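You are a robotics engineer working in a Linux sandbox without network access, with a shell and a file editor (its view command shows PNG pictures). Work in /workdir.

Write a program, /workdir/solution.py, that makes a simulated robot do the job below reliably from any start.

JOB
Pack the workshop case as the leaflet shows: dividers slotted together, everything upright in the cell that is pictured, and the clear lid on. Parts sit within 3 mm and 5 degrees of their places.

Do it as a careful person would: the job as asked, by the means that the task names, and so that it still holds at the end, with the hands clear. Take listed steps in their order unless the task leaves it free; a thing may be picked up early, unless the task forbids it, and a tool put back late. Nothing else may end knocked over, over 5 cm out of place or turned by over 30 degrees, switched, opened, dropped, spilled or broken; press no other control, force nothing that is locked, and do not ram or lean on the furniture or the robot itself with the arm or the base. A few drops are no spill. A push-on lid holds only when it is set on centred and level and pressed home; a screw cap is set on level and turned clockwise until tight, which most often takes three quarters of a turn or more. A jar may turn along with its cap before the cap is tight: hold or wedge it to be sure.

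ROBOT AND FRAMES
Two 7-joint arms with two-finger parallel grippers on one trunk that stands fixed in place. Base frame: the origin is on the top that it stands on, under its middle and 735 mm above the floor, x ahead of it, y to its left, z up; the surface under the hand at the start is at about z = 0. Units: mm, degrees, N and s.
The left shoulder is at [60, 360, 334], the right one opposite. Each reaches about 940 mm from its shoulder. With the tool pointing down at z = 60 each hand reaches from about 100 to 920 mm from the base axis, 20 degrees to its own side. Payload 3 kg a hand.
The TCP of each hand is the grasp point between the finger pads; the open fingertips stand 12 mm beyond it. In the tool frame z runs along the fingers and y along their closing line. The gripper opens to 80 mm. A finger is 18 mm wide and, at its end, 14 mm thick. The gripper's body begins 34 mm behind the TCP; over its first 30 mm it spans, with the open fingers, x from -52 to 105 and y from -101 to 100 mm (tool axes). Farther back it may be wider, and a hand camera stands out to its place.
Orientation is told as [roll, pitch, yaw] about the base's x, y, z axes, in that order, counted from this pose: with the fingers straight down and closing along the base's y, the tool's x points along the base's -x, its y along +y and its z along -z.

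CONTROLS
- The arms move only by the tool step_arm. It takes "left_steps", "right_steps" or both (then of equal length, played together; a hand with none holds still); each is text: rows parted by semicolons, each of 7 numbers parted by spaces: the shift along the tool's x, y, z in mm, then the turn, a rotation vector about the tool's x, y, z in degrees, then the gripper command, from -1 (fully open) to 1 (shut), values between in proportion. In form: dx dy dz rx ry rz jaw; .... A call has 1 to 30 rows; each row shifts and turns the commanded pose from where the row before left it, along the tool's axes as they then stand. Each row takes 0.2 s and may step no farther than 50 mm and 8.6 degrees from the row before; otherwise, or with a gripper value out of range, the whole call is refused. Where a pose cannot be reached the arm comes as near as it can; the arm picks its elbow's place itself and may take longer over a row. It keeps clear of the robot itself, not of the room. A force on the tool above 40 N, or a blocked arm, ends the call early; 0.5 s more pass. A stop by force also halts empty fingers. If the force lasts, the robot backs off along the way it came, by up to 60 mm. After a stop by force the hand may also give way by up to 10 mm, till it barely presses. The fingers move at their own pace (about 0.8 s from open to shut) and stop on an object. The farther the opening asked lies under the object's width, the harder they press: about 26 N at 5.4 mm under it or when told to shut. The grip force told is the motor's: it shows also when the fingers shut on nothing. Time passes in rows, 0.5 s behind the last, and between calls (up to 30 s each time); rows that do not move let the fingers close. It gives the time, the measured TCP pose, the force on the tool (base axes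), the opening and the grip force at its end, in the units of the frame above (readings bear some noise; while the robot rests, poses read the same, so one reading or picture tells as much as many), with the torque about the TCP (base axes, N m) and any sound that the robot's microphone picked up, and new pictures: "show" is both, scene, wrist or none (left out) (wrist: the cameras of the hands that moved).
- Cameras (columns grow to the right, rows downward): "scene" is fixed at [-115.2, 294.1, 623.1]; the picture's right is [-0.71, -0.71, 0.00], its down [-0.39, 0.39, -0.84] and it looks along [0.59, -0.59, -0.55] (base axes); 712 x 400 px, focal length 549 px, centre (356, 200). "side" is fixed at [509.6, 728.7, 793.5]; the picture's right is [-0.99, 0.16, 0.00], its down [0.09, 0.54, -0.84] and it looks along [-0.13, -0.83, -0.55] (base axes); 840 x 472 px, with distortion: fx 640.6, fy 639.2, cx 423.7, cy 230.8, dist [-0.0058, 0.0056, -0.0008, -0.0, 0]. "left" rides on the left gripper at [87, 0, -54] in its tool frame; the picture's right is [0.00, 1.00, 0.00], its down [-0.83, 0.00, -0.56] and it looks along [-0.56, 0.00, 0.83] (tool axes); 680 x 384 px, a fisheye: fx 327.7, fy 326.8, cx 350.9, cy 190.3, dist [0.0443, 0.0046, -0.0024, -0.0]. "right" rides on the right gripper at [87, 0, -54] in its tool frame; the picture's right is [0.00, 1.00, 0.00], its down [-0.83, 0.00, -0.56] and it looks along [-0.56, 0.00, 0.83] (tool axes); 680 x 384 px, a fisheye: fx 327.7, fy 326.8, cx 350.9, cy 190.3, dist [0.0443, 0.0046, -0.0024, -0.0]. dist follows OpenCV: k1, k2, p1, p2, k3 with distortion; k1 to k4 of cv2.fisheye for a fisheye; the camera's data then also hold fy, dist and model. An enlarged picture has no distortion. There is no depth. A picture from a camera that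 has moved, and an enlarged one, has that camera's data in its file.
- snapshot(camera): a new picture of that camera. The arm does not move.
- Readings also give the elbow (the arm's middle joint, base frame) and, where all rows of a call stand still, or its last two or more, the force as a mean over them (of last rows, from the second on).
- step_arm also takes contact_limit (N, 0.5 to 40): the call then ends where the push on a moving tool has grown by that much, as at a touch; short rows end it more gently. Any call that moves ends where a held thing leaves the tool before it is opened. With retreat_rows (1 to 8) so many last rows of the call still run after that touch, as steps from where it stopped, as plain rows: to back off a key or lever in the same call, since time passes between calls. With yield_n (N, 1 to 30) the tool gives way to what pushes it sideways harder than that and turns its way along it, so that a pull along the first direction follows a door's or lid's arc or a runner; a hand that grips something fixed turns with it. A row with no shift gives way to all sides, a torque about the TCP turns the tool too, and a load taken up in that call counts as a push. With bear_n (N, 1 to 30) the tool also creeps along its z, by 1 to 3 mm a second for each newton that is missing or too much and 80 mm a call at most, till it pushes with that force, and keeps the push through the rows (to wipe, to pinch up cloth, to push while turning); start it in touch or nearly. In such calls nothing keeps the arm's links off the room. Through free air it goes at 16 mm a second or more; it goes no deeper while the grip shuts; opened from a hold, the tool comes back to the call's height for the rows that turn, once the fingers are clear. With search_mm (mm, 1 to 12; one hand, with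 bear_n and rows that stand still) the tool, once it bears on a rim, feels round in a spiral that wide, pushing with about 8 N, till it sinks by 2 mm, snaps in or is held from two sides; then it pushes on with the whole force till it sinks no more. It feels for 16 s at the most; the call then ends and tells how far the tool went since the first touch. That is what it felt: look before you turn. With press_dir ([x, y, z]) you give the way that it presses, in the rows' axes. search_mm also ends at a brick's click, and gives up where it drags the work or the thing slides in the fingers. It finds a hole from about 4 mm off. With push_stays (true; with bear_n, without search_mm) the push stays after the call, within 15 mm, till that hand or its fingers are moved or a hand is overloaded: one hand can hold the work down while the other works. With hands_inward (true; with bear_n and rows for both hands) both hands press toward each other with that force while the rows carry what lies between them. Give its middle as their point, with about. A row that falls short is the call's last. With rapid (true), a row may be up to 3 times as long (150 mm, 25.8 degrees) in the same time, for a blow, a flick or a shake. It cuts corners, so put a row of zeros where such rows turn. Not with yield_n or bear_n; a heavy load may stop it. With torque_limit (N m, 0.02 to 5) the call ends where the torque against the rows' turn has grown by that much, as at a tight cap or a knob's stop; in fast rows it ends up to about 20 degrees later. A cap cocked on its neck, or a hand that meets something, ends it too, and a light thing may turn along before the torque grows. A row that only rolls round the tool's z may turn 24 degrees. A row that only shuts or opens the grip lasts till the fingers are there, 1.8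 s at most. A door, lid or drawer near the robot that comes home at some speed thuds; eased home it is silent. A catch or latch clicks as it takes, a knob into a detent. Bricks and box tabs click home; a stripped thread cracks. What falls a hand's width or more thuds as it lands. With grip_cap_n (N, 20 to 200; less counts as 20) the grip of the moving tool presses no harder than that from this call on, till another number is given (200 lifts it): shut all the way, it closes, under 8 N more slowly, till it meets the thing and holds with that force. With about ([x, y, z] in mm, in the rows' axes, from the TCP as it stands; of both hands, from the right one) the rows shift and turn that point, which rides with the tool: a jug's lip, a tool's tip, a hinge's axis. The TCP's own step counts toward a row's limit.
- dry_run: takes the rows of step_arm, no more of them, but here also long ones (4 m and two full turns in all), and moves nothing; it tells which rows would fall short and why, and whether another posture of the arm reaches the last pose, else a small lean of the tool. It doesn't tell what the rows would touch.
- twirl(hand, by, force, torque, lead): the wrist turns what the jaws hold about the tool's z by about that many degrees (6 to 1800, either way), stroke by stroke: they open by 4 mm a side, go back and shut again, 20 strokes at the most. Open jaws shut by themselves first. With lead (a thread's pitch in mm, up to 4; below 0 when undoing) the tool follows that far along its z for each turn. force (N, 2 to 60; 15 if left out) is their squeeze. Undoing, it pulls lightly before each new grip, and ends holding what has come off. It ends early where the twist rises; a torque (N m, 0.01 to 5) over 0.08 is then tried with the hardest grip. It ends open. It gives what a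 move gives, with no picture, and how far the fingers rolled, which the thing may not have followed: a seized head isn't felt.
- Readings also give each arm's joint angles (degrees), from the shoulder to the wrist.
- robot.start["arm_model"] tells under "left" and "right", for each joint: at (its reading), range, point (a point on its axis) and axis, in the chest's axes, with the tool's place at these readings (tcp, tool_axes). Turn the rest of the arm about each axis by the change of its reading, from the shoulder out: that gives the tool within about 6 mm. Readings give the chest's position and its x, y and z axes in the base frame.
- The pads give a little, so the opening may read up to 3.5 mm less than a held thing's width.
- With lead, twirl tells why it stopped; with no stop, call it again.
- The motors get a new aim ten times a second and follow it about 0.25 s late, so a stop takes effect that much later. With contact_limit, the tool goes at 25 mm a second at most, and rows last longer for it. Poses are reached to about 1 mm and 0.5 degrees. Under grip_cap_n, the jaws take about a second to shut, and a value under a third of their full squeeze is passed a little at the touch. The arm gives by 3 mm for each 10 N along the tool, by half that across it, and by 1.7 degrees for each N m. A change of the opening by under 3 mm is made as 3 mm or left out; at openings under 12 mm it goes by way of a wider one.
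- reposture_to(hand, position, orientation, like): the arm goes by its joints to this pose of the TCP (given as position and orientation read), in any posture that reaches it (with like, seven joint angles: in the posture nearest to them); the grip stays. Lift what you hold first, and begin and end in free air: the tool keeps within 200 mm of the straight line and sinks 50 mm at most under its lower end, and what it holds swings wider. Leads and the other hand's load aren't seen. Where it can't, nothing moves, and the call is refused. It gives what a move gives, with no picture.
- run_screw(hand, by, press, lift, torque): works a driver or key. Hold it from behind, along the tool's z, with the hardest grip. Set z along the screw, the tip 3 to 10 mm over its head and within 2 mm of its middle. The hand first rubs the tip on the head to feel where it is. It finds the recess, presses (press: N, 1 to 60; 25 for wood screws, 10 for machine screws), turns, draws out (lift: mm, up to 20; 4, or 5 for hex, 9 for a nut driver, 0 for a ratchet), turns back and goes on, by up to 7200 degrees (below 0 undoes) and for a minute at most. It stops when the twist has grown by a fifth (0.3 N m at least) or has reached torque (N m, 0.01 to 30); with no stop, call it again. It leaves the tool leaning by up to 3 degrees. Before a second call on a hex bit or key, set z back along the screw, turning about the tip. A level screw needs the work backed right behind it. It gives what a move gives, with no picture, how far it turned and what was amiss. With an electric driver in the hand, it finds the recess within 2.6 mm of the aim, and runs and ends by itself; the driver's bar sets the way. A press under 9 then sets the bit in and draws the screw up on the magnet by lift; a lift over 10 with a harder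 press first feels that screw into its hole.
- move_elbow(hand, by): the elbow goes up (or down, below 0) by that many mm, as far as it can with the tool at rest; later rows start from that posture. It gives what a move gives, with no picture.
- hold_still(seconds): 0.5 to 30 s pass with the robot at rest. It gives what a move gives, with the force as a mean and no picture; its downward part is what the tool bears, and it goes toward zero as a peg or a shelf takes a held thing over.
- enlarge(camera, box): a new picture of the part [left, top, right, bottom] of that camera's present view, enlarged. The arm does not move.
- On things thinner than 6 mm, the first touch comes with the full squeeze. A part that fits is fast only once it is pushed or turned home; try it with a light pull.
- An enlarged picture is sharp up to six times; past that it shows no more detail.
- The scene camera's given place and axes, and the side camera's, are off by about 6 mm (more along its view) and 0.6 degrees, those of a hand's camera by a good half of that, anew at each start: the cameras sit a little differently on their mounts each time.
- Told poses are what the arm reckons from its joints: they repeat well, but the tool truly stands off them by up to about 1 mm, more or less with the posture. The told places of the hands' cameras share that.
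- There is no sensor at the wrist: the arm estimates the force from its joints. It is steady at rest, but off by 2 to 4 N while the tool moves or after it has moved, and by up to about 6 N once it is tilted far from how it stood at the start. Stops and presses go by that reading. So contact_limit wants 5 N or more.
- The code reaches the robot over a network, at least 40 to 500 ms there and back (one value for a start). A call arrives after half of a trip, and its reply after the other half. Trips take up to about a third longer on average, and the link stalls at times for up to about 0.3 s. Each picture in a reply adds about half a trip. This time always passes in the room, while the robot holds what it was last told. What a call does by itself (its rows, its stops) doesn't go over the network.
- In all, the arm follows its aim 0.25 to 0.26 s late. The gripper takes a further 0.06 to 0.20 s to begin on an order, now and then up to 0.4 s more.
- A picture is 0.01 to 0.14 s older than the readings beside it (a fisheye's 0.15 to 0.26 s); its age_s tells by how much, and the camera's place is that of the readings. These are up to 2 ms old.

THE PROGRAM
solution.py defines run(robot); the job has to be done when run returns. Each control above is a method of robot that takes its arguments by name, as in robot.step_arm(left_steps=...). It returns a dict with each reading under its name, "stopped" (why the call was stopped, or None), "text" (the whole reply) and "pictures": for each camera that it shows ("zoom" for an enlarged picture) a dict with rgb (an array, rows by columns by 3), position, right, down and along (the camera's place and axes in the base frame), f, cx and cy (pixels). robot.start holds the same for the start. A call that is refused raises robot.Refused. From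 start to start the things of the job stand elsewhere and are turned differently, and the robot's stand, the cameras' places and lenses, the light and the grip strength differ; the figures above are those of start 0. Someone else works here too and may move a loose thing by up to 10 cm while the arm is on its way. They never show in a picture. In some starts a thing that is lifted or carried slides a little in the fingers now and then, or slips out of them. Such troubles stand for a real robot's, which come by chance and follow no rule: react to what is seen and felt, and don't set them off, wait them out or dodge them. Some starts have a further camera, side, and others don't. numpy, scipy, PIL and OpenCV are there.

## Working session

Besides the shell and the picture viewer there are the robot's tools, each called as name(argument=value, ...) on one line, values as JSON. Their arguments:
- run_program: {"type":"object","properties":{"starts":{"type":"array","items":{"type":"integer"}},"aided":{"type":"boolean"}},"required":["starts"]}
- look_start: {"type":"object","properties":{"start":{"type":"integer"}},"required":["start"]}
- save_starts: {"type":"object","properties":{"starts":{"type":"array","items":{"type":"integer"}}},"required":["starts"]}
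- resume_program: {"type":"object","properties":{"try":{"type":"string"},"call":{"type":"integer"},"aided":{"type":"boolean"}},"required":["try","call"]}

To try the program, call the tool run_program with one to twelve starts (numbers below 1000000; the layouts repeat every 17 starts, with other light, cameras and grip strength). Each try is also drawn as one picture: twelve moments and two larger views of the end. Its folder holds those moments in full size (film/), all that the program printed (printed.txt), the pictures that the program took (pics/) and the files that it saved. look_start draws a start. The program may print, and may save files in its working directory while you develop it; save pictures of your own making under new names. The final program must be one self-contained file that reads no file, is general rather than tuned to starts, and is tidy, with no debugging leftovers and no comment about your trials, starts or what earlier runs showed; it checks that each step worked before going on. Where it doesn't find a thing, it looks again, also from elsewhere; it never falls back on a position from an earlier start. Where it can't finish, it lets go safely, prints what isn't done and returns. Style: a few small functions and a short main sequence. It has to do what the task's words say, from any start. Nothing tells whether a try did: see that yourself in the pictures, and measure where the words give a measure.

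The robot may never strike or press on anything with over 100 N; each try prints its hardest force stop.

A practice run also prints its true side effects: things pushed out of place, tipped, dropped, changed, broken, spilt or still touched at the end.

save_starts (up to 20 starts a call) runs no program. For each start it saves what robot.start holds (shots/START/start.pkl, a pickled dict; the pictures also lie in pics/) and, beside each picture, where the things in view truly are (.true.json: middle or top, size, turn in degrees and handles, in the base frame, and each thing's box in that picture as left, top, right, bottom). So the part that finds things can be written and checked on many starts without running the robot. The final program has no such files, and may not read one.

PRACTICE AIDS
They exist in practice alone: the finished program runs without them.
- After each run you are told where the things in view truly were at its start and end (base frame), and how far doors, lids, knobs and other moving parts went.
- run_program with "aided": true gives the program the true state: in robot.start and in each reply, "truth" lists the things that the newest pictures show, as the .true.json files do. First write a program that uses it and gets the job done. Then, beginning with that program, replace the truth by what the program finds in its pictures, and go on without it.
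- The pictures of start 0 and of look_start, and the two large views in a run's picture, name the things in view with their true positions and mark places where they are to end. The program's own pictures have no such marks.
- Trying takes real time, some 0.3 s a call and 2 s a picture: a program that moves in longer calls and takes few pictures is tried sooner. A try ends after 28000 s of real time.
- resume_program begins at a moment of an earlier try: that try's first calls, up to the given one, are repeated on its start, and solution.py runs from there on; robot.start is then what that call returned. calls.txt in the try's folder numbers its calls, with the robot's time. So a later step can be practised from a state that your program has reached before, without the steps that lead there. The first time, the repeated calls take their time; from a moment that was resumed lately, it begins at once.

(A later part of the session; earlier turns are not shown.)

```bash
cd /workdir && cat src/5_job.py
```

```text
# ---------------------------------------------------------------- what is where

def apart(thing, a, b):
    """How far the thing lies from itself in the two poses: sideways and in height."""
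    gaps = apply(a, thing.corners()) - apply(b, thing.corners())
    sideways = norm((a - b)[:2, 3]) if thing.round else norm(gaps[:, :2], axis=1).max()
    return sideways, np.abs(gaps[:, 2]).max()


def find(views, thing, others=(), slack=STANDING, lifts=(0,)):
    """Find the thing anywhere over the board, standing on it or lifted by so much; None if it is not there."""
    pose, score = max((search(views, thing, (350, -370), (210, 320), BOARD + thing.size[2] + lift, None, others)
                       for lift in lifts), key=itemgetter(1))
    view = min(views, key=lambda v: norm(v.camera[:2, 3] - pose[:2, 3]) - 1000 * v.share(thing, pose))
    pose, support = fit(view, thing, pose, slack)
    return pose if score + support > .7 and score > .25 else None


def refind(view, thing, span, slack=STANDING, lifts=(0,), least=.4):
    """Measure the thing within span of where it is expected; None if it is not there."""
    pose, support = fit(view, thing, thing.pose, slack)
    if support < .8:
        *middle, top, _, _, yaw = figures(thing.pose)
        yaws = yaw + min(3, 180 / norm(thing.size[:2])) * np.arange(-span // 4, span // 4 + 1)
        start, score = max((search([view], thing, middle, span, top + lift, [yaw] if thing.round else yaws)
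                            for lift in lifts), key=itemgetter(1))
        if score > .35:
            pose, support = max((pose, support), fit(view, thing, start, slack), key=itemgetter(1))
    return pose if support > least else None


class Scene:
    held = None

    def __init__(self):
        self.case, self.parts, self.leaflet, self.room = make_case(), make_parts(), make_leaflet(), make_room()
        self.lid, self.packed, self.area, self.wood = self.parts[-1], [], None, None

    def obstacles(self, *but):
        return [thing for thing in (self.room, self.leaflet, self.case, *self.parts)
                if thing.pose is not None and thing not in (self.held, *but)]

    def loose(self):
        return [part for part in self.parts if part not in (self.held, *self.packed)]

    def locate(self, thing, pose):
        """Note where a thing is. The case has its front toward the robot, and takes its contents along."""
        if pose is None:
            raise Trouble(f'the {thing.name} is not where it was looked for')
        if thing is self.case:
            pose = pose if pose[0, 1] > 0 else pose @ frame(yaw=180)
            for part in self.packed:
                part.pose = pose @ inv(thing.pose) @ part.pose
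        thing.pose = pose

    def take_stock(self, view):
        """Note how far the things are spread at the start, where the dividers' racks are, and the wood's colour."""
        corners = np.vstack([apply(part.pose, part.corners()) for part in self.parts])[:, :2]
        self.area = np.array([corners.min(0), corners.max(0)])
        self.room.blocks += [(*(part.pose @ frame(end * part.size[0]))[:2, 3], 16, 18, BOARD + 8, 0, 0)
                             for part in self.parts if part.thin for end in (-.32, .32)]
        rim = view.project(apply(self.case.pose, rectangle(227, 115)[:, :3]))[0]
        self.wood = np.median(sample(view.rgb, rim[None])[0], axis=0)

    def lookalikes(self, part):
        """Boxes round what could be mistaken for the part."""
        def colour(thing):
            return thing.tint if thing.coloured else thing.thin

        boxes = [other.box(other.pose) for other in self.parts if other is not part and colour(other) == colour(part)]
        boxes.append((self.leaflet.pose @ frame(-12, lean=20) @ frame(z=150), (0, 900, 300)))
        for side in (-1, 1) if part.thin else ():
            boxes += [(self.case.pose @ frame(y=side * 57.5), (233, 5, 0)),
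                      (self.case.pose @ frame(side * 113.5), (5, 121, 0))]
        return [(pose, np.add(size, 4)) for pose, size in boxes]

    def greys(self, part):
        """Boxes round what looks grey or white behind the part: the top all round the board, and the clear lid."""
        middle, size = self.area.mean(0), np.ptp(self.area, axis=0) + 30
        boxes = [(frame(*middle + size * way, BOARD), (*size, 1)) for way in product((-1, 0, 1), repeat=2) if any(way)]
        return boxes + [(self.lid.pose @ frame(z=-40), (241, 129, 33))] * (part is not self.lid)

    def hunt_for(self, part, views):
        """Note where a part that has gone astray most likely lies, with any side up. Returns whether it is seen."""
        maps = [evidence(view, part, self.wood, self.lookalikes(part), self.greys(part)) for view in views]
        pose, score, side = max(((*hunt(views, maps, side, self.area), side) for side in (part, part.flat) if side),
                                key=itemgetter(1))
        x, y, z, roll, lean, yaw = figures(pose)
        tilt, lift = (10, 10) if part is self.lid else (7, 2.5)    # as much as that is taken for none
        if abs(roll) < tilt and abs(lean) < (2 if part.thin else tilt):
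            pose = frame(x, y, z if z > BOARD + side.size[2] + lift else BOARD + side.size[2], yaw=yaw)
        note('hunt', part.name, figures(pose), score, side is part, tr(part, pose))
        part.pose = pose @ inv(side.shift)
        return score > .21

    def case_seen(self, view):
        """The case and its contents as one thing, without the edges that are hidden in this view."""
        case, edges, coloured = copy(self.case), [self.case.edges], [False] * len(self.case.edges)
        for part in self.packed:
            own = part.edges[part.edges[:, 4] != 0] if part.thin else part.edges
            pose = inv(self.case.pose) @ part.pose
            edges.append(np.c_[apply(pose, own[:, :3]), own[:, 3:] @ pose[:3, :3].T].round(2))
            coloured += [not part.thin] * len(own)
        boxes = [part.box(raised(part.pose, -1)) for part in self.packed if not part.thin]
        clear = view.past(boxes, apply(case.pose, np.vstack(edges)[:, :3]))
        case.edges, case.coloured = np.vstack(edges)[clear], np.array(coloured)[clear]
        case.pose = frame(*case.pose[:2, 3], BOARD + case.size[2], yaw=figures(case.pose)[5])
        case.tint = brightness if boxes else WOOD
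        return case

    def settle(self, part, pose, tolerance=3.3):
        """Note where a part that is let go has come to rest; if that is its place, it is packed."""
        self.locate(part, pose)
        seat = self.case.pose @ part.place
        x, y, _, _, _, yaw = figures(inv(seat) @ pose)
        level_pose, turn = seat @ frame(x, y, yaw=yaw), (yaw + part.symmetry / 2) % part.symmetry - part.symmetry / 2
        note('result', np.array([x, y, turn, apart(part, pose, level_pose)[1]]))
        if np.hypot(x, y) < tolerance and (part.round or abs(turn) < 6) and apart(part, pose, level_pose)[1] < 6:
            part.pose = seat if part.thin else level_pose
            self.packed.append(part)

    def has_room(self, thing, pose, margin):
        """Whether the thing could stand there with this margin all round."""
        x, y = (np.linspace(-half, half, int(half)) for half in np.divide(thing.size[:2], 2) + margin)
        ground = apply(pose, np.dstack(np.meshgrid(x, y, 0)).reshape(-1, 3))
        covers = (depth_inside(block, other.pose, ground)
                  for other in self.obstacles(thing.whole, *self.packed) for block in other.blocks)
        return not any(np.any((inside > -1) & (top > BOARD + 1)) for inside, top in covers)

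    def free_spots(self, part):
        """Where on the board the part could stand with room around it, the nearest spots first."""
        low, high = self.area
        spots = sorted(product(*map(np.arange, low + 2, high, (12, 12))), key=lambda s: norm(s - part.pose[:2, 3]))
        for spot, yaw in product(spots, figures(self.case.pose)[5] + np.arange(0, part.symmetry, 90)):
            pose = frame(*spot, BOARD + part.size[2], yaw=yaw)
            corners = apply(pose, part.corners())[:, :2]
            if np.all((corners > low) & (corners < high)) and self.has_room(part, pose, 11 if part.whole.small else 3):
                yield pose


# ---------------------------------------------------------------- fitting parts in

def slot_in(arm, seat):
    """Set a divider on the rim beside its grooves, sweep it across them end by end, and press it home."""
    def goal(along, across, lift):
        return seat @ frame(along, across, lift) @ inv(arm.grip)

    def height():
        return (inv(seat) @ arm.pose @ arm.grip)[2, 3]

    arm.go(goal(0, -4, CASE_DEPTH + 4))
    if not arm.move(goal(0, -4, CASE_DEPTH - 5), step=1, contact_limit=6):
        return False
    rim = height()
    note('rim', figures(inv(seat) @ arm.pose @ arm.grip))
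    corners = [(1.2, -2.5), (1.2, 2.5), (-1.2, 2.5), (-1.2, -2.5)] * 2
    arm.move(*[goal(*corner, rim - 1 - (k + 1) // 2) for k, corner in enumerate(corners)],
             goal(0, 0, rim - 6), step=1)
    for _ in range(2):
        arm.move(goal(0, 0, rim - CASE_DEPTH - 4), step=2.5, contact_limit=8)
        stop = height()
        note('sunk', rim - stop)
        if rim - stop > CASE_DEPTH - 2.5:
            return True
        arm.move(*[goal(x, y / 2, stop - 1 - k / 2) for k, (x, y) in enumerate(corners)], goal(0, 0, stop), step=1)
    return False


def level(arm, case, place):
    """Press a divider that has swung in the fingers on the wall that runs along it, so that it is level again."""
    wall = place.copy()
    wall[:2, 3] = (0, 57.5) if arm.load.size[0] > 200 else (np.copysign(113.5, place[0, 3]), 0)
    wall = raised(case @ wall, CASE_DEPTH)
    arm.go(raised(wall, 25) @ inv(arm.grip))
    if arm.move(raised(wall, -12) @ inv(arm.grip), step=2, contact_limit=26):
        x, y, _, _, _, yaw = figures(arm.pose @ arm.grip)
        arm.grip = inv(arm.pose) @ frame(x, y, wall[2, 3], yaw=yaw)
    arm.go(raised(arm.pose, 30))


def lower_in(arm, seat, drop):
    """Lower a part to its seat, or as near to it as the fingers get; wiggle it if it meets an edge."""
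    for wiggle in (1.5, 0):
        arm.move(raised(seat, drop or -3) @ inv(arm.grip), step=3, contact_limit=6)
        note('left', figures(inv(seat) @ arm.pose @ arm.grip), drop)
        if (arm.pose @ arm.grip - seat)[2, 3] < drop + 3:
            return True
        if wiggle:
            corners = wiggle * np.array([(1, 1), (-1, 1), (-1, -1), (1, -1), (1, 1), (0, 0)])
            arm.move(*[frame(x, y, -1.5) @ arm.pose for x, y in corners], step=1)
    return False


# ---------------------------------------------------------------- the job

class Job(Scene):
    def __init__(self, robot):
        super().__init__()
        self.right = Arm(robot, 'right', (60, -360, 334), (-135, 135), frame(420, -540, 450), (420, -380, 230),
                         ((0, 16), (-55, 36), (55, 36)), frame(425, -130, 260, roll=70))
        self.left = Arm(robot, 'left', (60, 360, 334), (-275, 55), frame(400, 250, 360, yaw=-90), (400, -150, 230),
                        ((-90, 4), (-180, 8), (-260, 28)), frame(425, -130, 260, roll=20, yaw=180))
        self.refused, self.surveys, self.setbacks = robot.Refused, 0, 0

    @property
    def holder(self):
        return next((arm for arm in (self.left, self.right) if arm.load), None)

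    @property
    def held(self):
        return self.holder and self.holder.load.whole

    def use(self, arm):
        """Get the other arm out of the way."""
        other = self.left if arm is self.right else self.right
        if norm((other.pose - other.rest)[:3, 3]) > 10:
            other.travel(other.rest, self.obstacles())
            if other is self.left and abs(other.joints[2]) > 60:
                other.straighten()

    def prepare(self, arm):
        self.use(arm)
        if not arm.calibrated:
            self.calibrate(arm)

    def overview(self, ys=(-540, -370, -200)):
        """Pictures of the board from above, each time from a slightly different place."""
        self.use(self.right)
        x, shift = ((425, 0), (455, 35), (405, -35))[self.surveys % 3]
        views = []
        for y in np.add(ys, shift):
            self.right.travel(frame(x, y, 310, lean=28) @ DOWN, self.obstacles())
            views.append(self.right.look(np.array([(110, y - 230, 40), (590, y + 230, 40)])))
        return views

    def survey(self):
        """Look the whole board over and note where everything is. Returns the views."""
        self.surveys += 1
        if not self.right.calibrated:
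            self.locate(self.case, find(self.overview([-370]), self.case, (), ROUGHLY, (-6, 0, 6)))
            self.calibrate(self.right)
        views = self.overview()
        if self.leaflet.pose is None:
            self.leaflet.pose = search(views, self.leaflet, (550, -370), 80, 0, np.arange(-15, 15, .5))[0]
        self.locate(self.case, refind(views[1], self.case_seen(views[1]), 110))
        found = [self.case]
        for part in self.loose():
            pose = None if part.astray else find(views, part, found)
            part.astray = pose is None and self.area is not None
            if not part.astray:
                self.locate(part, pose)
                found.append(part)
        if self.area is None:
            self.take_stock(views[1])
        return views

    def look_round(self, part):
        """Pictures of the part from four sides."""
        arm, views, middle = self.right, [], part.box(part.pose)[0][:3, 3]
        half = min(part.size[0] / 2, 80) + 30
        for dx, dy in ((0, -150), (-100, 0), (0, 150), (100, 0)):
            pose = frame(middle[0] + dx, middle[1] + dy, 270, lean=32 + dx / 7) @ DOWN @ frame(*-arm.eye[:3, 3])
            arm.travel(arm.nearest_clear(pose, self.obstacles()), self.obstacles())
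            views.append(arm.look(middle + half * np.array(list(product((-1, 1), (-1, 1), (0,))))))
        return views

    def track_down(self, part):
        """Find out how a part lies that has gone astray: it may be in its place, or stand on the board."""
        self.hunt_for(part, self.survey())
        views = self.look_round(part)
        if not self.hunt_for(part, views):
            raise Trouble(f'the {part.name} is nowhere to be seen')
        if part.symmetry == 360 and slant(part.pose) < 1:    # only its outline tells which way it faces
            part.pose = search(views, part, part.pose[:2, 3], 2, part.pose[2, 3])[0]
        x, y, top, _, _, yaw = figures(part.pose)
        standing = frame(x, y, BOARD + part.size[2], yaw=yaw)
        if slant(part.pose) < 1 and top < standing[2, 3] + 5 and self.has_room(part, standing, -3 * (not part.thin)):
            part.pose, part.astray = standing, False
        elif part is not self.lid:    # the lid has to be pressed home
            self.settle(part, part.pose, tolerance=5)

    def find_case(self, arm):
        """Measure the case from close by; returns the view and how far the case has moved."""
< truncated lines 286-320 >
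...load and arm.reaches(start) and headroom(start, 42, self.obstacles()) > 0:
                return arm, start, shift

    def draw_case(self, arm, start, shift):
        """Draw the case outward with two fingers behind its far wall."""
        self.prepare(arm)
        arm.gap = 42
        arm.travel(raised(start, 40), self.obstacles())
        if self.find_case(arm)[1] > 4 or arm.move(start, step=5, contact_limit=7):
            raise Trouble('the fingers do not get into the case')
        arm.move(frame(*self.case.pose[:3, 1] * (8 + shift)) @ start, step=3)
        arm.go(frame(x=-6) @ arm.pose, frame(-6, 0, 40) @ arm.pose)
        self.locate(self.case, self.case.pose @ frame(y=shift))
        self.find_case(arm)

    def pick(self, part, plan):
        """Grip the part and lift it. One that stands upright is first measured from close by."""
        arm, twist = plan.arm, frame(yaw=plan.twist)
        self.prepare(arm)
        arm.gap = plan.gap
        arm.travel(backed(part.pose @ twist @ plan.grip, 50), self.obstacles())
        if not part.whole.astray:
            expected = part.pose
            self.locate(part, refind(arm.look(apply(part.pose, part.corners(12))), part, 12))
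            if apart(part, part.pose, expected)[0] > 5:
                raise Trouble(f'the {part.name} has been moved')
        arm.grasp(part, part.pose @ twist, plan.grip)
        arm.go(raised(arm.pose, 100 if part.whole.astray else 50))

    def hand_over(self, divider, give, take):
        """Pinch a divider that lies flat by its edges, and pass it to the other hand."""
        giver, taker = give.arm, take.arm
        self.prepare(taker)
        self.pick(divider.flat.at(divider.pose @ divider.flat.shift), give)
        giver.travel(giver.meeting @ inv(giver.grip), self.obstacles())
        pose, taker.gap = giver.pose @ giver.grip @ inv(divider.flat.shift), 24
        taker.travel(backed(pose @ take.grip, 50), self.obstacles())
        taker.grasp(divider, pose, take.grip)
        giver.load = None
        giver.set_gap(44)
        giver.go(giver.pose @ frame(z=-60))

    def sight(self, arm):
        """Measure how the held part sits in the fingers, and where the case is. Returns whether that worked."""
        part = copy(arm.load)
        outline = apply(arm.grip, part.corners(8))
        outline[:, 0] = np.maximum(outline[:, 0], -40)
        view = arm.look(apply(arm.pose, outline), at_load=True)
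        part.pose = arm.pose @ arm.grip
        pose = refind(view, part, 12, HELD if part.small else HELD_LEVEL, (0,) if part.thin else (0, -4, -8))
        if pose is not None:
            arm.grip = inv(arm.pose) @ pose
        if self.find_case(arm)[1] > 6:
            raise Trouble('the case has been moved')
        return pose is not None

    def put_in(self, arm, turn, drop):
        """Bring the held part over its place, aim it from two heights, and fit it in."""
        part = arm.load
        place = part.place @ turn
        entry = max(part.size[2] - place[2, 3], drop)

        def goal(lift):
            return raised(self.case.pose @ place, lift) @ inv(arm.grip)

        def fits(bias):
            for lift in (8, 4):
                if not self.sight(arm):
                    return False
                arm.go(goal(entry + lift))
            seat = self.case.pose @ place
            if part.thin:
                return slot_in(arm, seat @ frame(bias))
            drop = drop_heights(part, seat, inv(arm.grip), self.obstacles())
            return drop < entry + 4 and lower_in(arm, seat, drop)

        self.use(arm)
        arm.travel(goal(entry + 30), self.obstacles())
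        for bias in (0, 1, -1, 1.8, -1.8) if part.thin else (0, 0, 0):
            if part.thin and (bias or part.astray):
                level(arm, self.case.pose, place)
            arm.go(goal(entry + 30))
            if fits(bias):
                return self.let_go_in_case(arm)
            arm.go(raised(arm.pose, (goal(entry + 30) - arm.pose)[2, 3]))
        self.set_down(arm)
        raise Trouble(f'the {part.name} does not go in')

    def let_go_in_case(self, arm):
        """Let go of the part, the lid after a firm push, and see whether it lies in its place."""
        part = arm.load
        if part is self.lid:
            arm.move(*[raised(arm.pose, -9)] * 3, arm.pose, step=1.5)
        place = inv(self.case.pose) @ arm.pose @ arm.grip
        place = frame(*part.place[:3, 3], yaw=figures(place)[5])
        part.pose, part.astray = self.case.pose @ place, True
        arm.release()
        view = arm.look(apply(part.pose, part.corners())) if part is self.lid else self.find_case(arm)[0]
        part.pose = self.case.pose @ place
        self.settle(part, refind(view, part, 8, LOOSELY, range(0, 30, 7)))

    def plan(self, part, target=None, moved=None, to=None):
        """A grip that brings the part to the target, or else to its place, if one thing were moved or gone."""
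        obstacles, start = self.obstacles(part.whole, moved), part.pose
        if moved is part:
            start = to
        elif to is not None:
            obstacles.append(moved.at(to))
        arms = (self.left, self.right) if part.size[0] > 200 else (self.right, self.left)
        target = self.case.pose @ part.place if target is None else target
        return plan_grip(arms, part, start, target, obstacles, variety=4 * max(self.setbacks - 1, 0))

    def shifts(self, part):
        """Things that can be gripped, each with the spots from which the part is nearer to being packed."""
        movable = [thing for thing in self.loose() if not (thing.thin or thing.astray) and self.plan(thing, thing.pose)]
        movable.sort(key=lambda thing: norm((thing.pose - part.pose)[:2, 3]))
        for target, thing in product((None, part.pose), movable):
            if target is None if thing is part else self.plan(part, target, thing):
                yield thing, (spot for spot in self.free_spots(thing) if self.plan(part, target, thing, spot))
        for thing in movable:
            if thing is not part and norm((thing.pose - part.pose)[:2, 3]) < 150:
                yield thing, (spot for spot in self.free_spots(thing) if norm((spot - part.pose)[:2, 3]) > 200)

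    def make_way(self, part):
        """Shift the part to where it can be gripped better, or a thing that keeps the hand from it."""
        for thing, spots in self.shifts(part):
            for spot in spots:
                plan = self.plan(thing, spot)
                if plan:
                    self.pick(thing, plan)
                    return self.set_down(plan.arm, [spot])
        raise Trouble(f'no grip brings the {part.name} to its place')

    def set_down(self, arm, spots=()):
        """Set the held part down on the board, at one of these spots or else at the nearest free one."""
        part = arm.load
        for spot in chain(spots, self.free_spots(part)):
            if way := plan_release(arm, spot, self.obstacles()):
                part.pose = spot @ way[0]
                self.use(arm)
                arm.travel(raised(part.pose, 52) @ inv(arm.grip), self.obstacles())
                if arm.touch_down(part.pose @ inv(arm.grip)) > 20:
                    raise Trouble(f'something is in the way where the {part.name} was to stand')
                return arm.release()
        raise Trouble(f'there is no room to set the {part.name} down')

    def plan_rescue(self, part, ahead=True):
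        """How to set a fallen part down upright, or so that it can be righted next: stand-in, grip and spot."""
        def can_be_righted(pose):
            return self.plan_handover(part.at(pose)) if part.thin else self.plan_rescue(part.at(pose), False)

        for stand_in in stand_ins(part):
            upright = slant(stand_in.shift) < 45
            if (upright or ahead) and self.plan(stand_in, stand_in.pose):
                for spot in islice(self.free_spots(stand_in), 0, None, 1 if upright or part.thin else 5):
                    plan = self.plan(stand_in, spot)
                    if plan and (upright or can_be_righted(spot @ inv(stand_in.shift))):
                        return stand_in, plan, spot

    def plan_handover(self, divider):
        """Only on the board does the one notch of a short divider show for sure which edge is its top."""
        sure = divider.size[0] > 200 or divider.pose[2, 3] < BOARD + 8
        return sure and slant(divider.pose) > 50 and plan_handover(
            (self.left, self.right), divider, self.case.pose @ divider.place, self.obstacles(divider.whole))

    def pushes(self, part):
        """Heading, length and offset of pushes: first those after which a flat divider can be handed over,
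        at once or after another push sideways; then random ones."""
        if part.thin and slant(part.pose) > 50:
            x, y, _, _, _, yaw = figures(part.pose @ part.flat.shift)
            moves = product(range(10, 100, 10), range(-60, 61, 20), range(0, 360, 90))
            for length, aside, turn in sorted(moves, key=lambda move: move[0] + 4 * abs(move[1])):
                way = [frame(x, y, BOARD + 3, yaw=yaw + turn) @ frame(a * length, b * aside, yaw=-turn)
                       for a, b in ((.5, 0), (1, 0), (1, .5), (1, 1))]
                if (all(self.has_room(part.flat, pose, margin) for pose, margin in zip(way, (-5, -3, -3, -1)))
                        and self.plan_handover(part.at(way[-1] @ inv(part.flat.shift)))):
                    yield yaw + turn, length + 3, 0
        for heading in DICE.normal(np.degrees(np.arctan2(*-part.pose[1::-1, 2])), 70, 60):
            yield heading, 25, DICE.uniform(-.4, .4) * part.thin

    def nudge(self, part):
        """Push a part that cannot be gripped, near its top, with the side of the shut fingers."""
        skin = apply(part.pose, surface(part.box(part.pose)[1], part.round)[:, :3])
        level = max(skin[:, 2].max() - 12, skin[:, 2].min(), BOARD)
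        skin = skin[skin[:, 2] >= level]
        point = Thing(part.name, (1, 1, 1), None, None, 360, depths=(0,))
        point.whole, point.small, point.sheet, point.turns = part, False, True, np.arange(0, 360, 90)
        for heading, length, offset in self.pushes(part):
            aim = frame(*(skin.mean(0) + offset * part.size[0] * part.pose[:3, 0])[:2], level, yaw=heading)
            along, across, _ = apply(inv(aim), skin).T
            start = aim @ frame(along[np.abs(across) < 14].min(initial=0) - 19)
            if plan := self.plan(point.at(start), start @ frame(length + 5)):
                arm, plan.arm.gap = plan.arm, 0
                self.use(arm)
                arm.travel(raised(start @ plan.grip, 30), self.obstacles())
                if arm.touch_down(start @ plan.grip) < 3:
                    clear = raised(arm.pose, 1.3)
                    arm.move(clear, frame(*start[:3, 0] * (length + 5)) @ clear, step=3, contact_limit=10)
                return arm.go(raised(arm.pose, 50))
        raise Trouble(f'the {part.name} lies where the hands do not get at it')

    def rescue(self, part):
        """One step that brings a fallen part upright onto the board, or a divider upright into a hand."""
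        if DICE.random() < (self.setbacks - 2) / 10:    # the same grip would only fail again
            self.nudge(part)
        elif plan := part.thin and slant(part.pose) <= 50 and self.plan(part):
            self.pick(part, plan)
        elif plans := part.thin and self.plan_handover(part):
            self.hand_over(part, *plans)
        elif move := self.plan_rescue(part):
            stand_in, plan, spot = move
            self.pick(stand_in, plan)
            self.set_down(plan.arm, [spot])
        else:
            self.nudge(part)

    def advance(self, part):
        """One step that brings the part to its place, or at least nearer to it."""
        arm, draw = self.holder, self.plan_draw()
        if draw and self.setbacks < 4:
            self.draw_case(*draw)
        elif arm:
            if way := arm.load is part and plan_release(arm, self.case.pose @ part.place, self.obstacles()):
                self.put_in(arm, *way)
            else:
                self.set_down(arm)
        elif part.astray:
            self.track_down(part)
            if part.astray and part not in self.packed:
                self.rescue(part)
        elif plan := self.plan(part):
            self.pick(part, plan)
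        else:
            self.make_way(part)

    def check_centred(self, part):
        """A round part has play in its cell: if it is off the middle and can be gripped, it has to go in anew."""
        off = norm((part.pose - self.case.pose @ part.place)[:2, 3])
        if part.round and off > 1.9 and self.setbacks < 5 and self.plan(part):
            print(f'the {part.name} stands {off:.1f} mm off the middle of its cell')
            self.packed.remove(part)
            part.astray, self.setbacks = False, self.setbacks + 1

    def withdraw(self):
        """Raise both hands clear; one that has lost its load opens first."""
        for arm in (self.left, self.right):
            if arm.load and not arm.holds():
                arm.load.whole.astray, arm.load = True, None
                arm.set_gap(20)
            arm.move(raised(arm.pose, max(140 - arm.pose[2, 3], 0)))

    def pack(self, part):
        """Pack this part, looking everything over anew after each setback. Returns whether it is packed."""
        self.setbacks, unsure = 0, self.area is None
        for _ in range(40):
            if part in self.packed:
                self.check_centred(part)
            if part in self.packed or self.setbacks > 9:
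                break
            try:
                if unsure:
                    self.withdraw()
                    self.survey()
                else:
                    self.advance(part)
                unsure = False
            except (Trouble, self.refused) as trouble:
                print(trouble)
                self.setbacks, unsure = self.setbacks + 1, True
        return part in self.packed

    def stand_clear(self):
        """Set down what is still held, if need be right under the hand, and bring both hands to rest."""
        for attempt in range(3):
            try:
                self.withdraw()
                if (arm := self.holder) and attempt:
                    arm.touch_down(raised(arm.pose, BOARD + 16 - arm.pose[2, 3]))
                    arm.release()
                elif arm:
                    self.set_down(arm)
                self.use(self.left)
                return self.use(self.right)
            except (Trouble, self.refused) as trouble:
                print(trouble)


def run(robot):
    job = Job(robot)
    for part in job.parts:
        if not job.pack(part):
            break
    job.stand_clear()
    missing = [part.name for part in job.parts if part not in job.packed]
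    print('Not packed: ' + ', '.join(missing) if missing else 'The case is packed and its lid is on.')
```

```bash
cd /workdir && sed -n 278,325p src/5_job.py
```

```text
        standing = frame(x, y, BOARD + part.size[2], yaw=yaw)
        if slant(part.pose) < 1 and top < standing[2, 3] + 5 and self.has_room(part, standing, -3 * (not part.thin)):
            part.pose, part.astray = standing, False
        elif part is not self.lid:    # the lid has to be pressed home
            self.settle(part, part.pose, tolerance=5)

    def find_case(self, arm):
        """Measure the case from close by; returns the view and how far the case has moved."""
        view, expected = arm.look(apply(self.case.pose, self.case.corners())), self.case.pose
        self.locate(self.case, refind(view, self.case_seen(view), 8, least=.25 if arm.load is self.lid else .4))
        return view, apart(self.case, self.case.pose, expected)[0]

    def calibrate(self, arm):
        """Work out how the hand's camera sits from how it sees the case from three sides."""
        seen = []
        for yaw, lean in arm.outlooks:
            pose = frame(*self.case.pose[:3, 3], 0, lean, yaw) @ DOWN
            pose = pose @ frame(*-apply(arm.eye, np.array([[0, 0, 230 + 10 * self.setbacks]]))[0])
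            arm.travel(arm.nearest_clear(pose, self.obstacles()), self.obstacles())
            view = arm.look(apply(self.case.pose, self.case.corners(15)))
            pose = refind(view, self.case_seen(view), 20, ROUGHLY, range(-12, 13, 3))
            if pose is None:
                raise Trouble('the case is not where it was')
            seen.append((view.camera, inv(view.camera) @ pose))

        def misfit(x):
            case = frame(x[6], x[7], BOARD + self.case.size[2], yaw=x[8])
            errors = [figures(inv(case) @ camera @ frame(*x[:6]) @ pose) for camera, pose in seen]
            return np.r_[(errors / np.repeat((.4, .1), 3)).ravel(), x[:6] / np.repeat((4, .5), 3)]

        result = least_squares(misfit, np.r_[np.zeros(6), figures(pose)[[0, 1, 5]]])
        note('mount', result.x[:6], np.abs(result.fun).max())
        if np.abs(result.fun).max() > 5:
            raise Trouble('the views of the case do not agree')
        arm.mount, arm.calibrated = frame(*result.x[:6]), True

    def plan_draw(self):
        """The arm that can draw a case that stands too near outward, its first pose, and how far; or None."""
        shifts = range(int(CASE_DISTANCE - self.case.pose[0, 3]), 8, -2)
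        shift = next((s for s in shifts if self.has_room(self.case, self.case.pose @ frame(y=s), 4)), 0)
        for arm, lean in product((self.right, self.left), range(0, 53, 4)) if shift else ():
            start = self.case.pose @ frame(y=38, yaw=90) @ grip_pose(lean, 0, 12)
            if not arm.load and arm.reaches(start) and headroom(start, 42, self.obstacles()) > 0:
                return arm, start, shift

    def draw_case(self, arm, start, shift):
        """Draw the case outward with two fingers behind its far wall."""
        self.prepare(arm)
```

View /workdir/runs/049_start514/film.png

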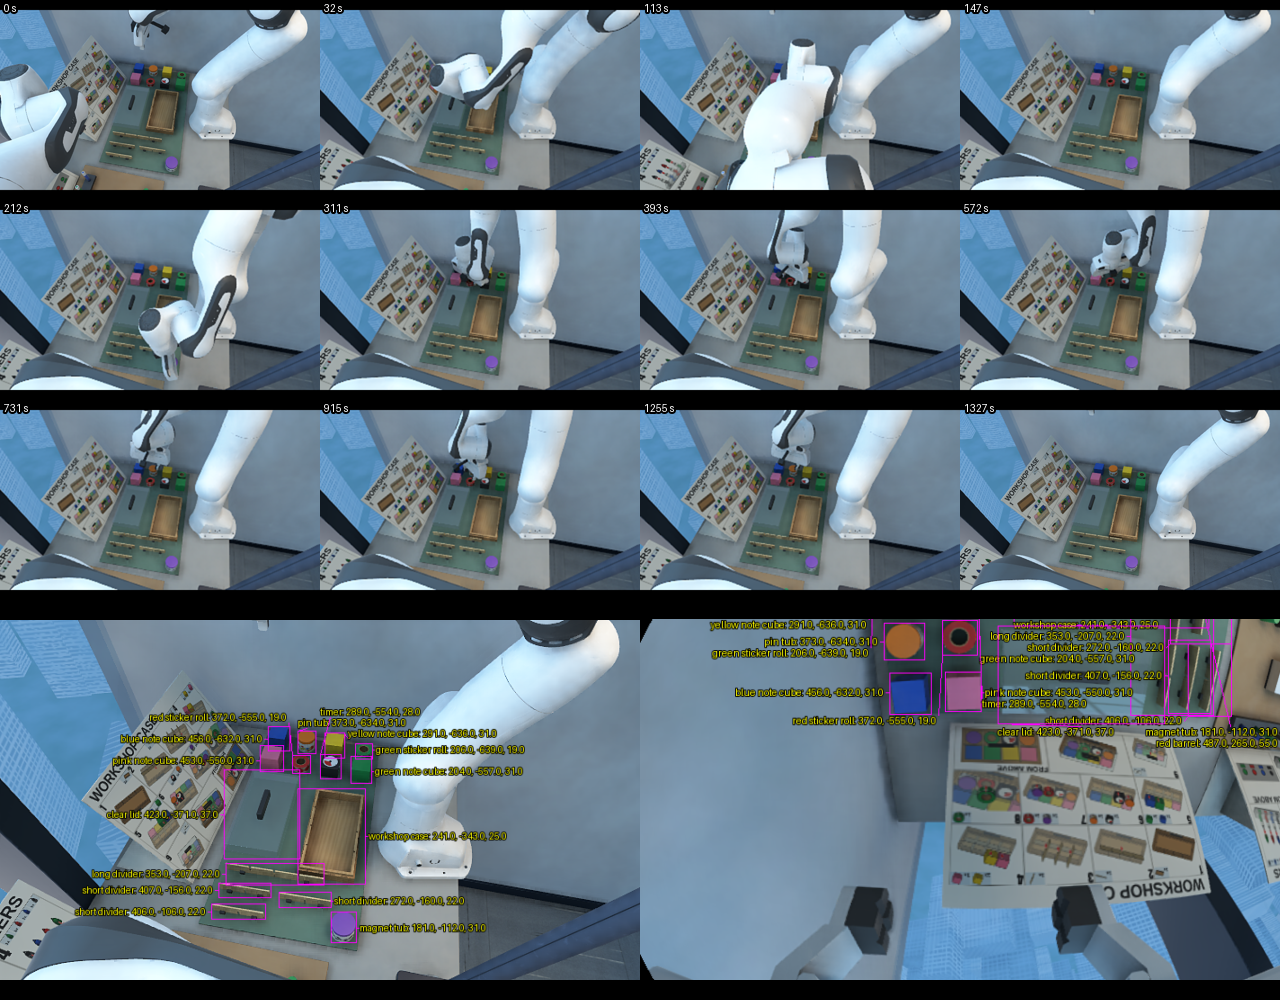

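```bash
cd /workdir && cat mc.py; cat src/4_plan.py
```

```text
"""offline planner check: mc.py [n seed]"""
import time, sys, pickle, random
exec(''.join(open(f'src/{n}.py').read() for n in ('1_things', '2_vision', '3_arm', '4_plan', '5_job')))
note = lambda *a: None
class Rb:
    class Refused(Exception): pass
START = pickle.load(open('shots/0/start.pkl', 'rb'))
B = {0: (307, -370, 0), 1: (250, -363, 1), 2: (287, -369, 1.3), 3: (298, -374, 1.6), 4: (263, -375, 1.9), 5: (290, -375, .9)}
LF = {0: (544, -371, 0), 1: (521, -373, 5.5), 2: (545, -370, 0), 3: (545, -370, 0), 4: (527, -362, -2), 5: (546, -393, 0)}
N = dict(zip(['case', 'long divider', 's0', 's1', 's2', 'pink cube', 'yellow cube', 'green cube', 'blue cube', 'timer', 'pin tub', 'red roll', 'magnet tub', 'green roll', 'lid'],
 [(307,-370,90),(402,-205,0),(457,-105,0),(457,-155,0),(322,-155,0),(492,-550,0),(327,-632,0),(242,-550,0),(492,-632,0),(327,-550,-90),(409,-632,0),(409,-550,0),(232,-102,0),(242,-632,0),(467,-370,-90)]))
FAKE = View.__new__(View); FAKE.camera = frame(300, -370, 500) @ DOWN; FAKE.f = 300; FAKE.centre = np.array([300, 300]); FAKE.rgb = np.ones((600, 600, 3), np.float32)
class Sim(Job):
    def use(s, arm): pass
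    def withdraw(s): pass
    def survey(s): pass
    def draw_case(s, arm, start, shift):
        s.locate(s.case, s.case.pose @ frame(y=shift)); s.out.append("DRAW %s %d" % (arm.side, shift))
    def pick(s, part, plan):
        if s.tick(part): raise Trouble('moved')
        arm = plan.arm; arm.pose = part.pose @ frame(yaw=plan.twist) @ plan.grip; arm.load = part; arm.grip = inv(plan.grip)
        s.out.append('%s %s ψ%.0f θ%.0f' % (part.name[:7], arm.side[0], arm.heading(arm.pose), figures(arm.pose @ DOWN)[4]))
    def put_in(s, arm, turn, drop):
        if s.tick(s.case): raise Trouble('case moved')
        p = arm.load; p.pose = s.case.pose @ p.place @ turn; s.packed.append(p); arm.load = None
        s.out[-1] += '→%.0f d%.0f' % (arm.heading(p.pose @ inv(arm.grip)), drop)
    def set_down(s, arm, spots=()):
        part = arm.load
        if part.thin: s.out.append('DIVIDER DOWN'); raise RuntimeError('divider')
        for spot in chain(spots, s.free_spots(part)):
            turn, drop = plan_release(arm, spot, s.obstacles()) or (None, np.inf)
            if drop < 3: part.pose = spot @ turn; arm.load = None; s.out[-1] += '→ASIDE%s' % spot[:2, 3].round(); return
        raise Trouble('no room')
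    def tick(s, nxt):
        s.n += 1
        if s.n != s.when: return
        for _ in range(300):
            th = random.choice([nxt] * 20 + [s.case] + [t for t in s.loose() if not t.thin])
            if th.thin: continue
            a, d = random.uniform(0, 6.283), random.uniform(28, 100)
            pose = frame(d * np.cos(a), d * np.sin(a)) @ th.pose @ frame(yaw=random.uniform(-s.turn, s.turn) * (1 if th.small else .3))
            g = np.array(list(product(np.linspace(-.5, .5, 60) * (th.size[0] + 10), np.linspace(-.5, .5, 30) * (th.size[1] + 10), [0]))); g = apply(pose, g)
            loc = apply(inv(s.board), g)
            if np.any(np.abs(loc[:, 0] - 60) > 175) or np.any(np.abs(loc[:, 1]) > 320): continue
            if any(np.any(depth_inside((0, 0, *o.size[:2], 0, 0, 0), o.pose, g)[0] >= 0) for o in [s.case] + s.loose() if o is not th): continue
            if np.any(depth_inside(s.leaflet.blocks[0], s.leaflet.pose, g)[0] >= 0): continue
            s.locate(th, pose); s.out.append('<%s to %s>' % (th.name, figures(pose)[[0, 1, 5]].round())); return True
def setup(lay, when):
    rb = Rb(); rb.start = START; j = Sim(rb); j.out = []; j.n = 0; j.when = when; k = 0; j.turn = 15
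    j.board = frame(*B[lay][:2], yaw=B[lay][2])
    for th in [j.case] + j.parts:
        n = N[th.name] if th.name in N else N['s%d' % k]; k += th.name not in N
        th.pose = j.board @ frame(n[0] - 307, n[1] + 370, 8 + th.size[2], yaw=n[2] + 180 * (th is j.case))
    j.leaflet.pose = frame(*LF[lay][:2], yaw=LF[lay][2]); j.take_stock(FAKE)
    return j
def finish(j):
    import io, contextlib
    for p in j.parts:
        f = io.StringIO()
        try:
            with contextlib.redirect_stdout(f): ok = j.pack(p)
        except RuntimeError: ok = False
        if not ok: j.out.append('FAIL ' + f.getvalue()[-100:]); return False, j.out
    return True, j.out
if __name__ == '__main__':
    if len(sys.argv) == 1:
        for lay in range(6):
            t0 = time.time(); ok, out = finish(setup(lay, -5)); print(lay, ok, '; '.join(out), '%.0fs' % (time.time() - t0))
        j = setup(1, -5); y = j.parts[5]; y.pose = frame(291, -617, 54, yaw=1); t0 = time.time(); ok, out = finish(j); print('deadlock', ok, '; '.join(out), '%.0fs' % (time.time() - t0))
    else:
        random.seed(int(sys.argv[2])); bad = 0
        for i in range(int(sys.argv[1])):
            lay = random.choice([0] * 6 + [1, 2, 3, 4, 5]); t0 = time.time(); ok, out = finish(setup(lay, random.choice(range(1, 29))))
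            if not ok or time.time() - t0 > 25: bad += not ok; print(i, 'L', lay, ok, [o for o in out if o[0] == '<'], out[-3:], '%.0fs' % (time.time() - t0), flush=True)
        print('bad', bad)


# ---------------------------------------------------------------- planning

Plan = namedtuple('Plan', 'arm grip twist gap')


def grip_pose(lean, offset, depth):
    """The tool in a thing's frame, with the fingertips reaching depth below its top."""
    tip = 12 * np.cos(np.radians(lean)) + 9 * np.sin(np.radians(lean))
    return frame(offset, 0, tip - depth, lean=lean) @ DOWN


def out_of_reach(arm, poses, rise=55):
    """No cost for poses that the arm reaches and can rise from, an endless one for the others."""
    return np.where(arm.reaches(poses) & arm.reaches(raised(poses, rise)), 0, np.inf)


def drop_heights(thing, target, grips, obstacles, slack=0):
    """How far above the target the fingers have to let go so as to touch nothing. Only a cell guides a part down."""
    drop = np.maximum(-headroom(target @ grips, thing.width + 9, obstacles), 0)
    guided = thing.small and target[2, 3] - thing.size[2] > BOARD + 4
    return np.where(drop - slack < (CASE_DEPTH + 4 if guided else 1 if thing is thing.whole else 7), drop, np.inf)


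def plan_grip(arms, thing, start, target, obstacles, variety=0):
    """The arm and the grip with which the thing is best taken at start to be left at the target, or None.

    With variety, a grip that is a little worse may be chosen: another one than that which did not work.
    """
    ways = np.array(list(product(range(0, 53, 4), thing.offsets, thing.depths)))
    grips = np.array([frame(yaw=yaw) for yaw in thing.turns])[:, None] @ [grip_pose(*way) for way in ways]
    approaches = [(0, 12), (0, 6)]    # how far the hand is turned from the thing, and the fingers' play
    if thing.small and not thing.round:
        approaches += [(-7, 12), (7, 12)]
    picks = np.array([start @ frame(yaw=twist) @ grips for twist, _ in approaches])
    places = target @ grips

    tips = 7 if thing.sheet else 12
    pick_cost = np.array([
        np.where(headroom(poses, thing.width + play, obstacles, 1, tips) > 1.5, abs(twist) + 12 - play, np.inf)
        + 6 * (headroom(poses, thing.width + play, obstacles, 2.5, tips) < 0)
        for poses, (twist, play) in zip(picks, approaches)])
    place_cost = .3 * drop_heights(thing, target, grips, obstacles) + variety * DICE.random(places.shape[:2])
    place_cost += .25 * np.abs(ways[:, 0] - 16) + .15 * np.abs(ways[:, 1]) + (4 + 10 * thing.thin) * (ways[:, 1] < 0)
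    place_cost += 2 * (thing.depths[0] - ways[:, 2])
    same = np.where((thing.turns[:, None] - thing.turns) % thing.symmetry == 0, 0, np.inf)

    best, plan = np.inf, None
    for rank, arm in enumerate(arms):
        cost = ((pick_cost + out_of_reach(arm, picks))[:, :, None] + same[:, :, None] + 25 * rank
                + place_cost + out_of_reach(arm, places)
                + .03 * np.abs(arm.heading(picks)[:, :, None] - arm.heading(places)))
        if cost.min() < best:
            best, (k, i, _, way) = cost.min(), np.unravel_index(cost.argmin(), cost.shape)
            plan = Plan(arm, grips[i, way], approaches[k][0], thing.width + approaches[k][1])
    return plan


def plan_release(arm, target, obstacles):
    """The turn, of those that leave the held thing the same, in which it is best left at the target,
    and how far above the target it has to be let go; None if it cannot be left there."""
    turns = np.array([frame(yaw=yaw) for yaw in range(0, 360, arm.load.symmetry)])
    poses = target @ turns @ inv(arm.grip)
    drop = drop_heights(arm.load, target, turns @ inv(arm.grip), obstacles, slack=2)
    cost = .3 * drop + out_of_reach(arm, poses, 40) + .03 * np.abs(arm.heading(poses) - arm.heading(arm.pose))
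    return (turns[cost.argmin()], drop[cost.argmin()]) if cost.min() < np.inf else None


def stand_ins(part):
    """What to take a fallen part for when it is gripped and set down, the best first.

    A small part may be set on an edge from which it rocks upright, or else on another side than now.
    """
    if part.thin:
        offsets = np.arange(6 - part.size[0] / 2, part.size[0] / 2 - 5, 4)
        if slant(part.pose) <= 50:
            return [part.stand_in(frame(), offsets, part.depths)]
        return [part.stand_in(frame(roll=90 - roll), offsets, (3 + 28 * np.sin(np.radians(abs(roll))),))
                for roll in (0, figures(part.pose @ frame(roll=90))[3])]
    if not part.small:
        return [part]
    ranked, spins = [], range(0, 90, 15 if part.round else 90)
    for spin, side, tilt in product(spins, QUARTER_TURNS, (0, 15, -15, 28, -28, 40, -40)):
        turn = frame(yaw=spin) @ side @ frame(lean=tilt)
        pose = part.pose @ turn
        if abs(pose[2, 1]) < .55 and slant(pose) < 80 and slant(side) < 135:
            curved = part.round and slant(turn) > 5 and abs(turn[2, 1]) < .5    # where the fingers meet it
            depths = part.extent(turn)[2] / 2 + np.array((5, 0) if curved else (3, -3, -9, -14, -17.5))
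            cost = 10 * slant(side) + abs(tilt) + slant(pose) / 2 + 100 * abs(pose[2, 1])
            ranked.append((cost, part.stand_in(turn, (0,), depths[depths > 7 + abs(tilt) / 10])))
    return [stand_in for _, stand_in in sorted(ranked, key=itemgetter(0))]


def plan_handover(arms, divider, seat, obstacles):
    """For a divider that lies flat: a grip by its edges, and one by its faces for the other hand; or None."""
    for giver, taker in permutations(arms):
        give = plan_grip([giver], divider.flat, divider.pose @ divider.flat.shift, giver.meeting, obstacles)
        if give:
            upright = frame(*giver.meeting[:3, 3], roll=90, yaw=figures(giver.meeting)[5])
            hand = Thing('hand', (44, 134, 0), None, None, 360).at(upright @ frame(give.grip[0, 3], 101, 101, roll=-90))
            take = plan_grip([taker], divider, upright @ inv(divider.flat.shift), seat, [hand, *obstacles])
            if take:
                return give, take
```

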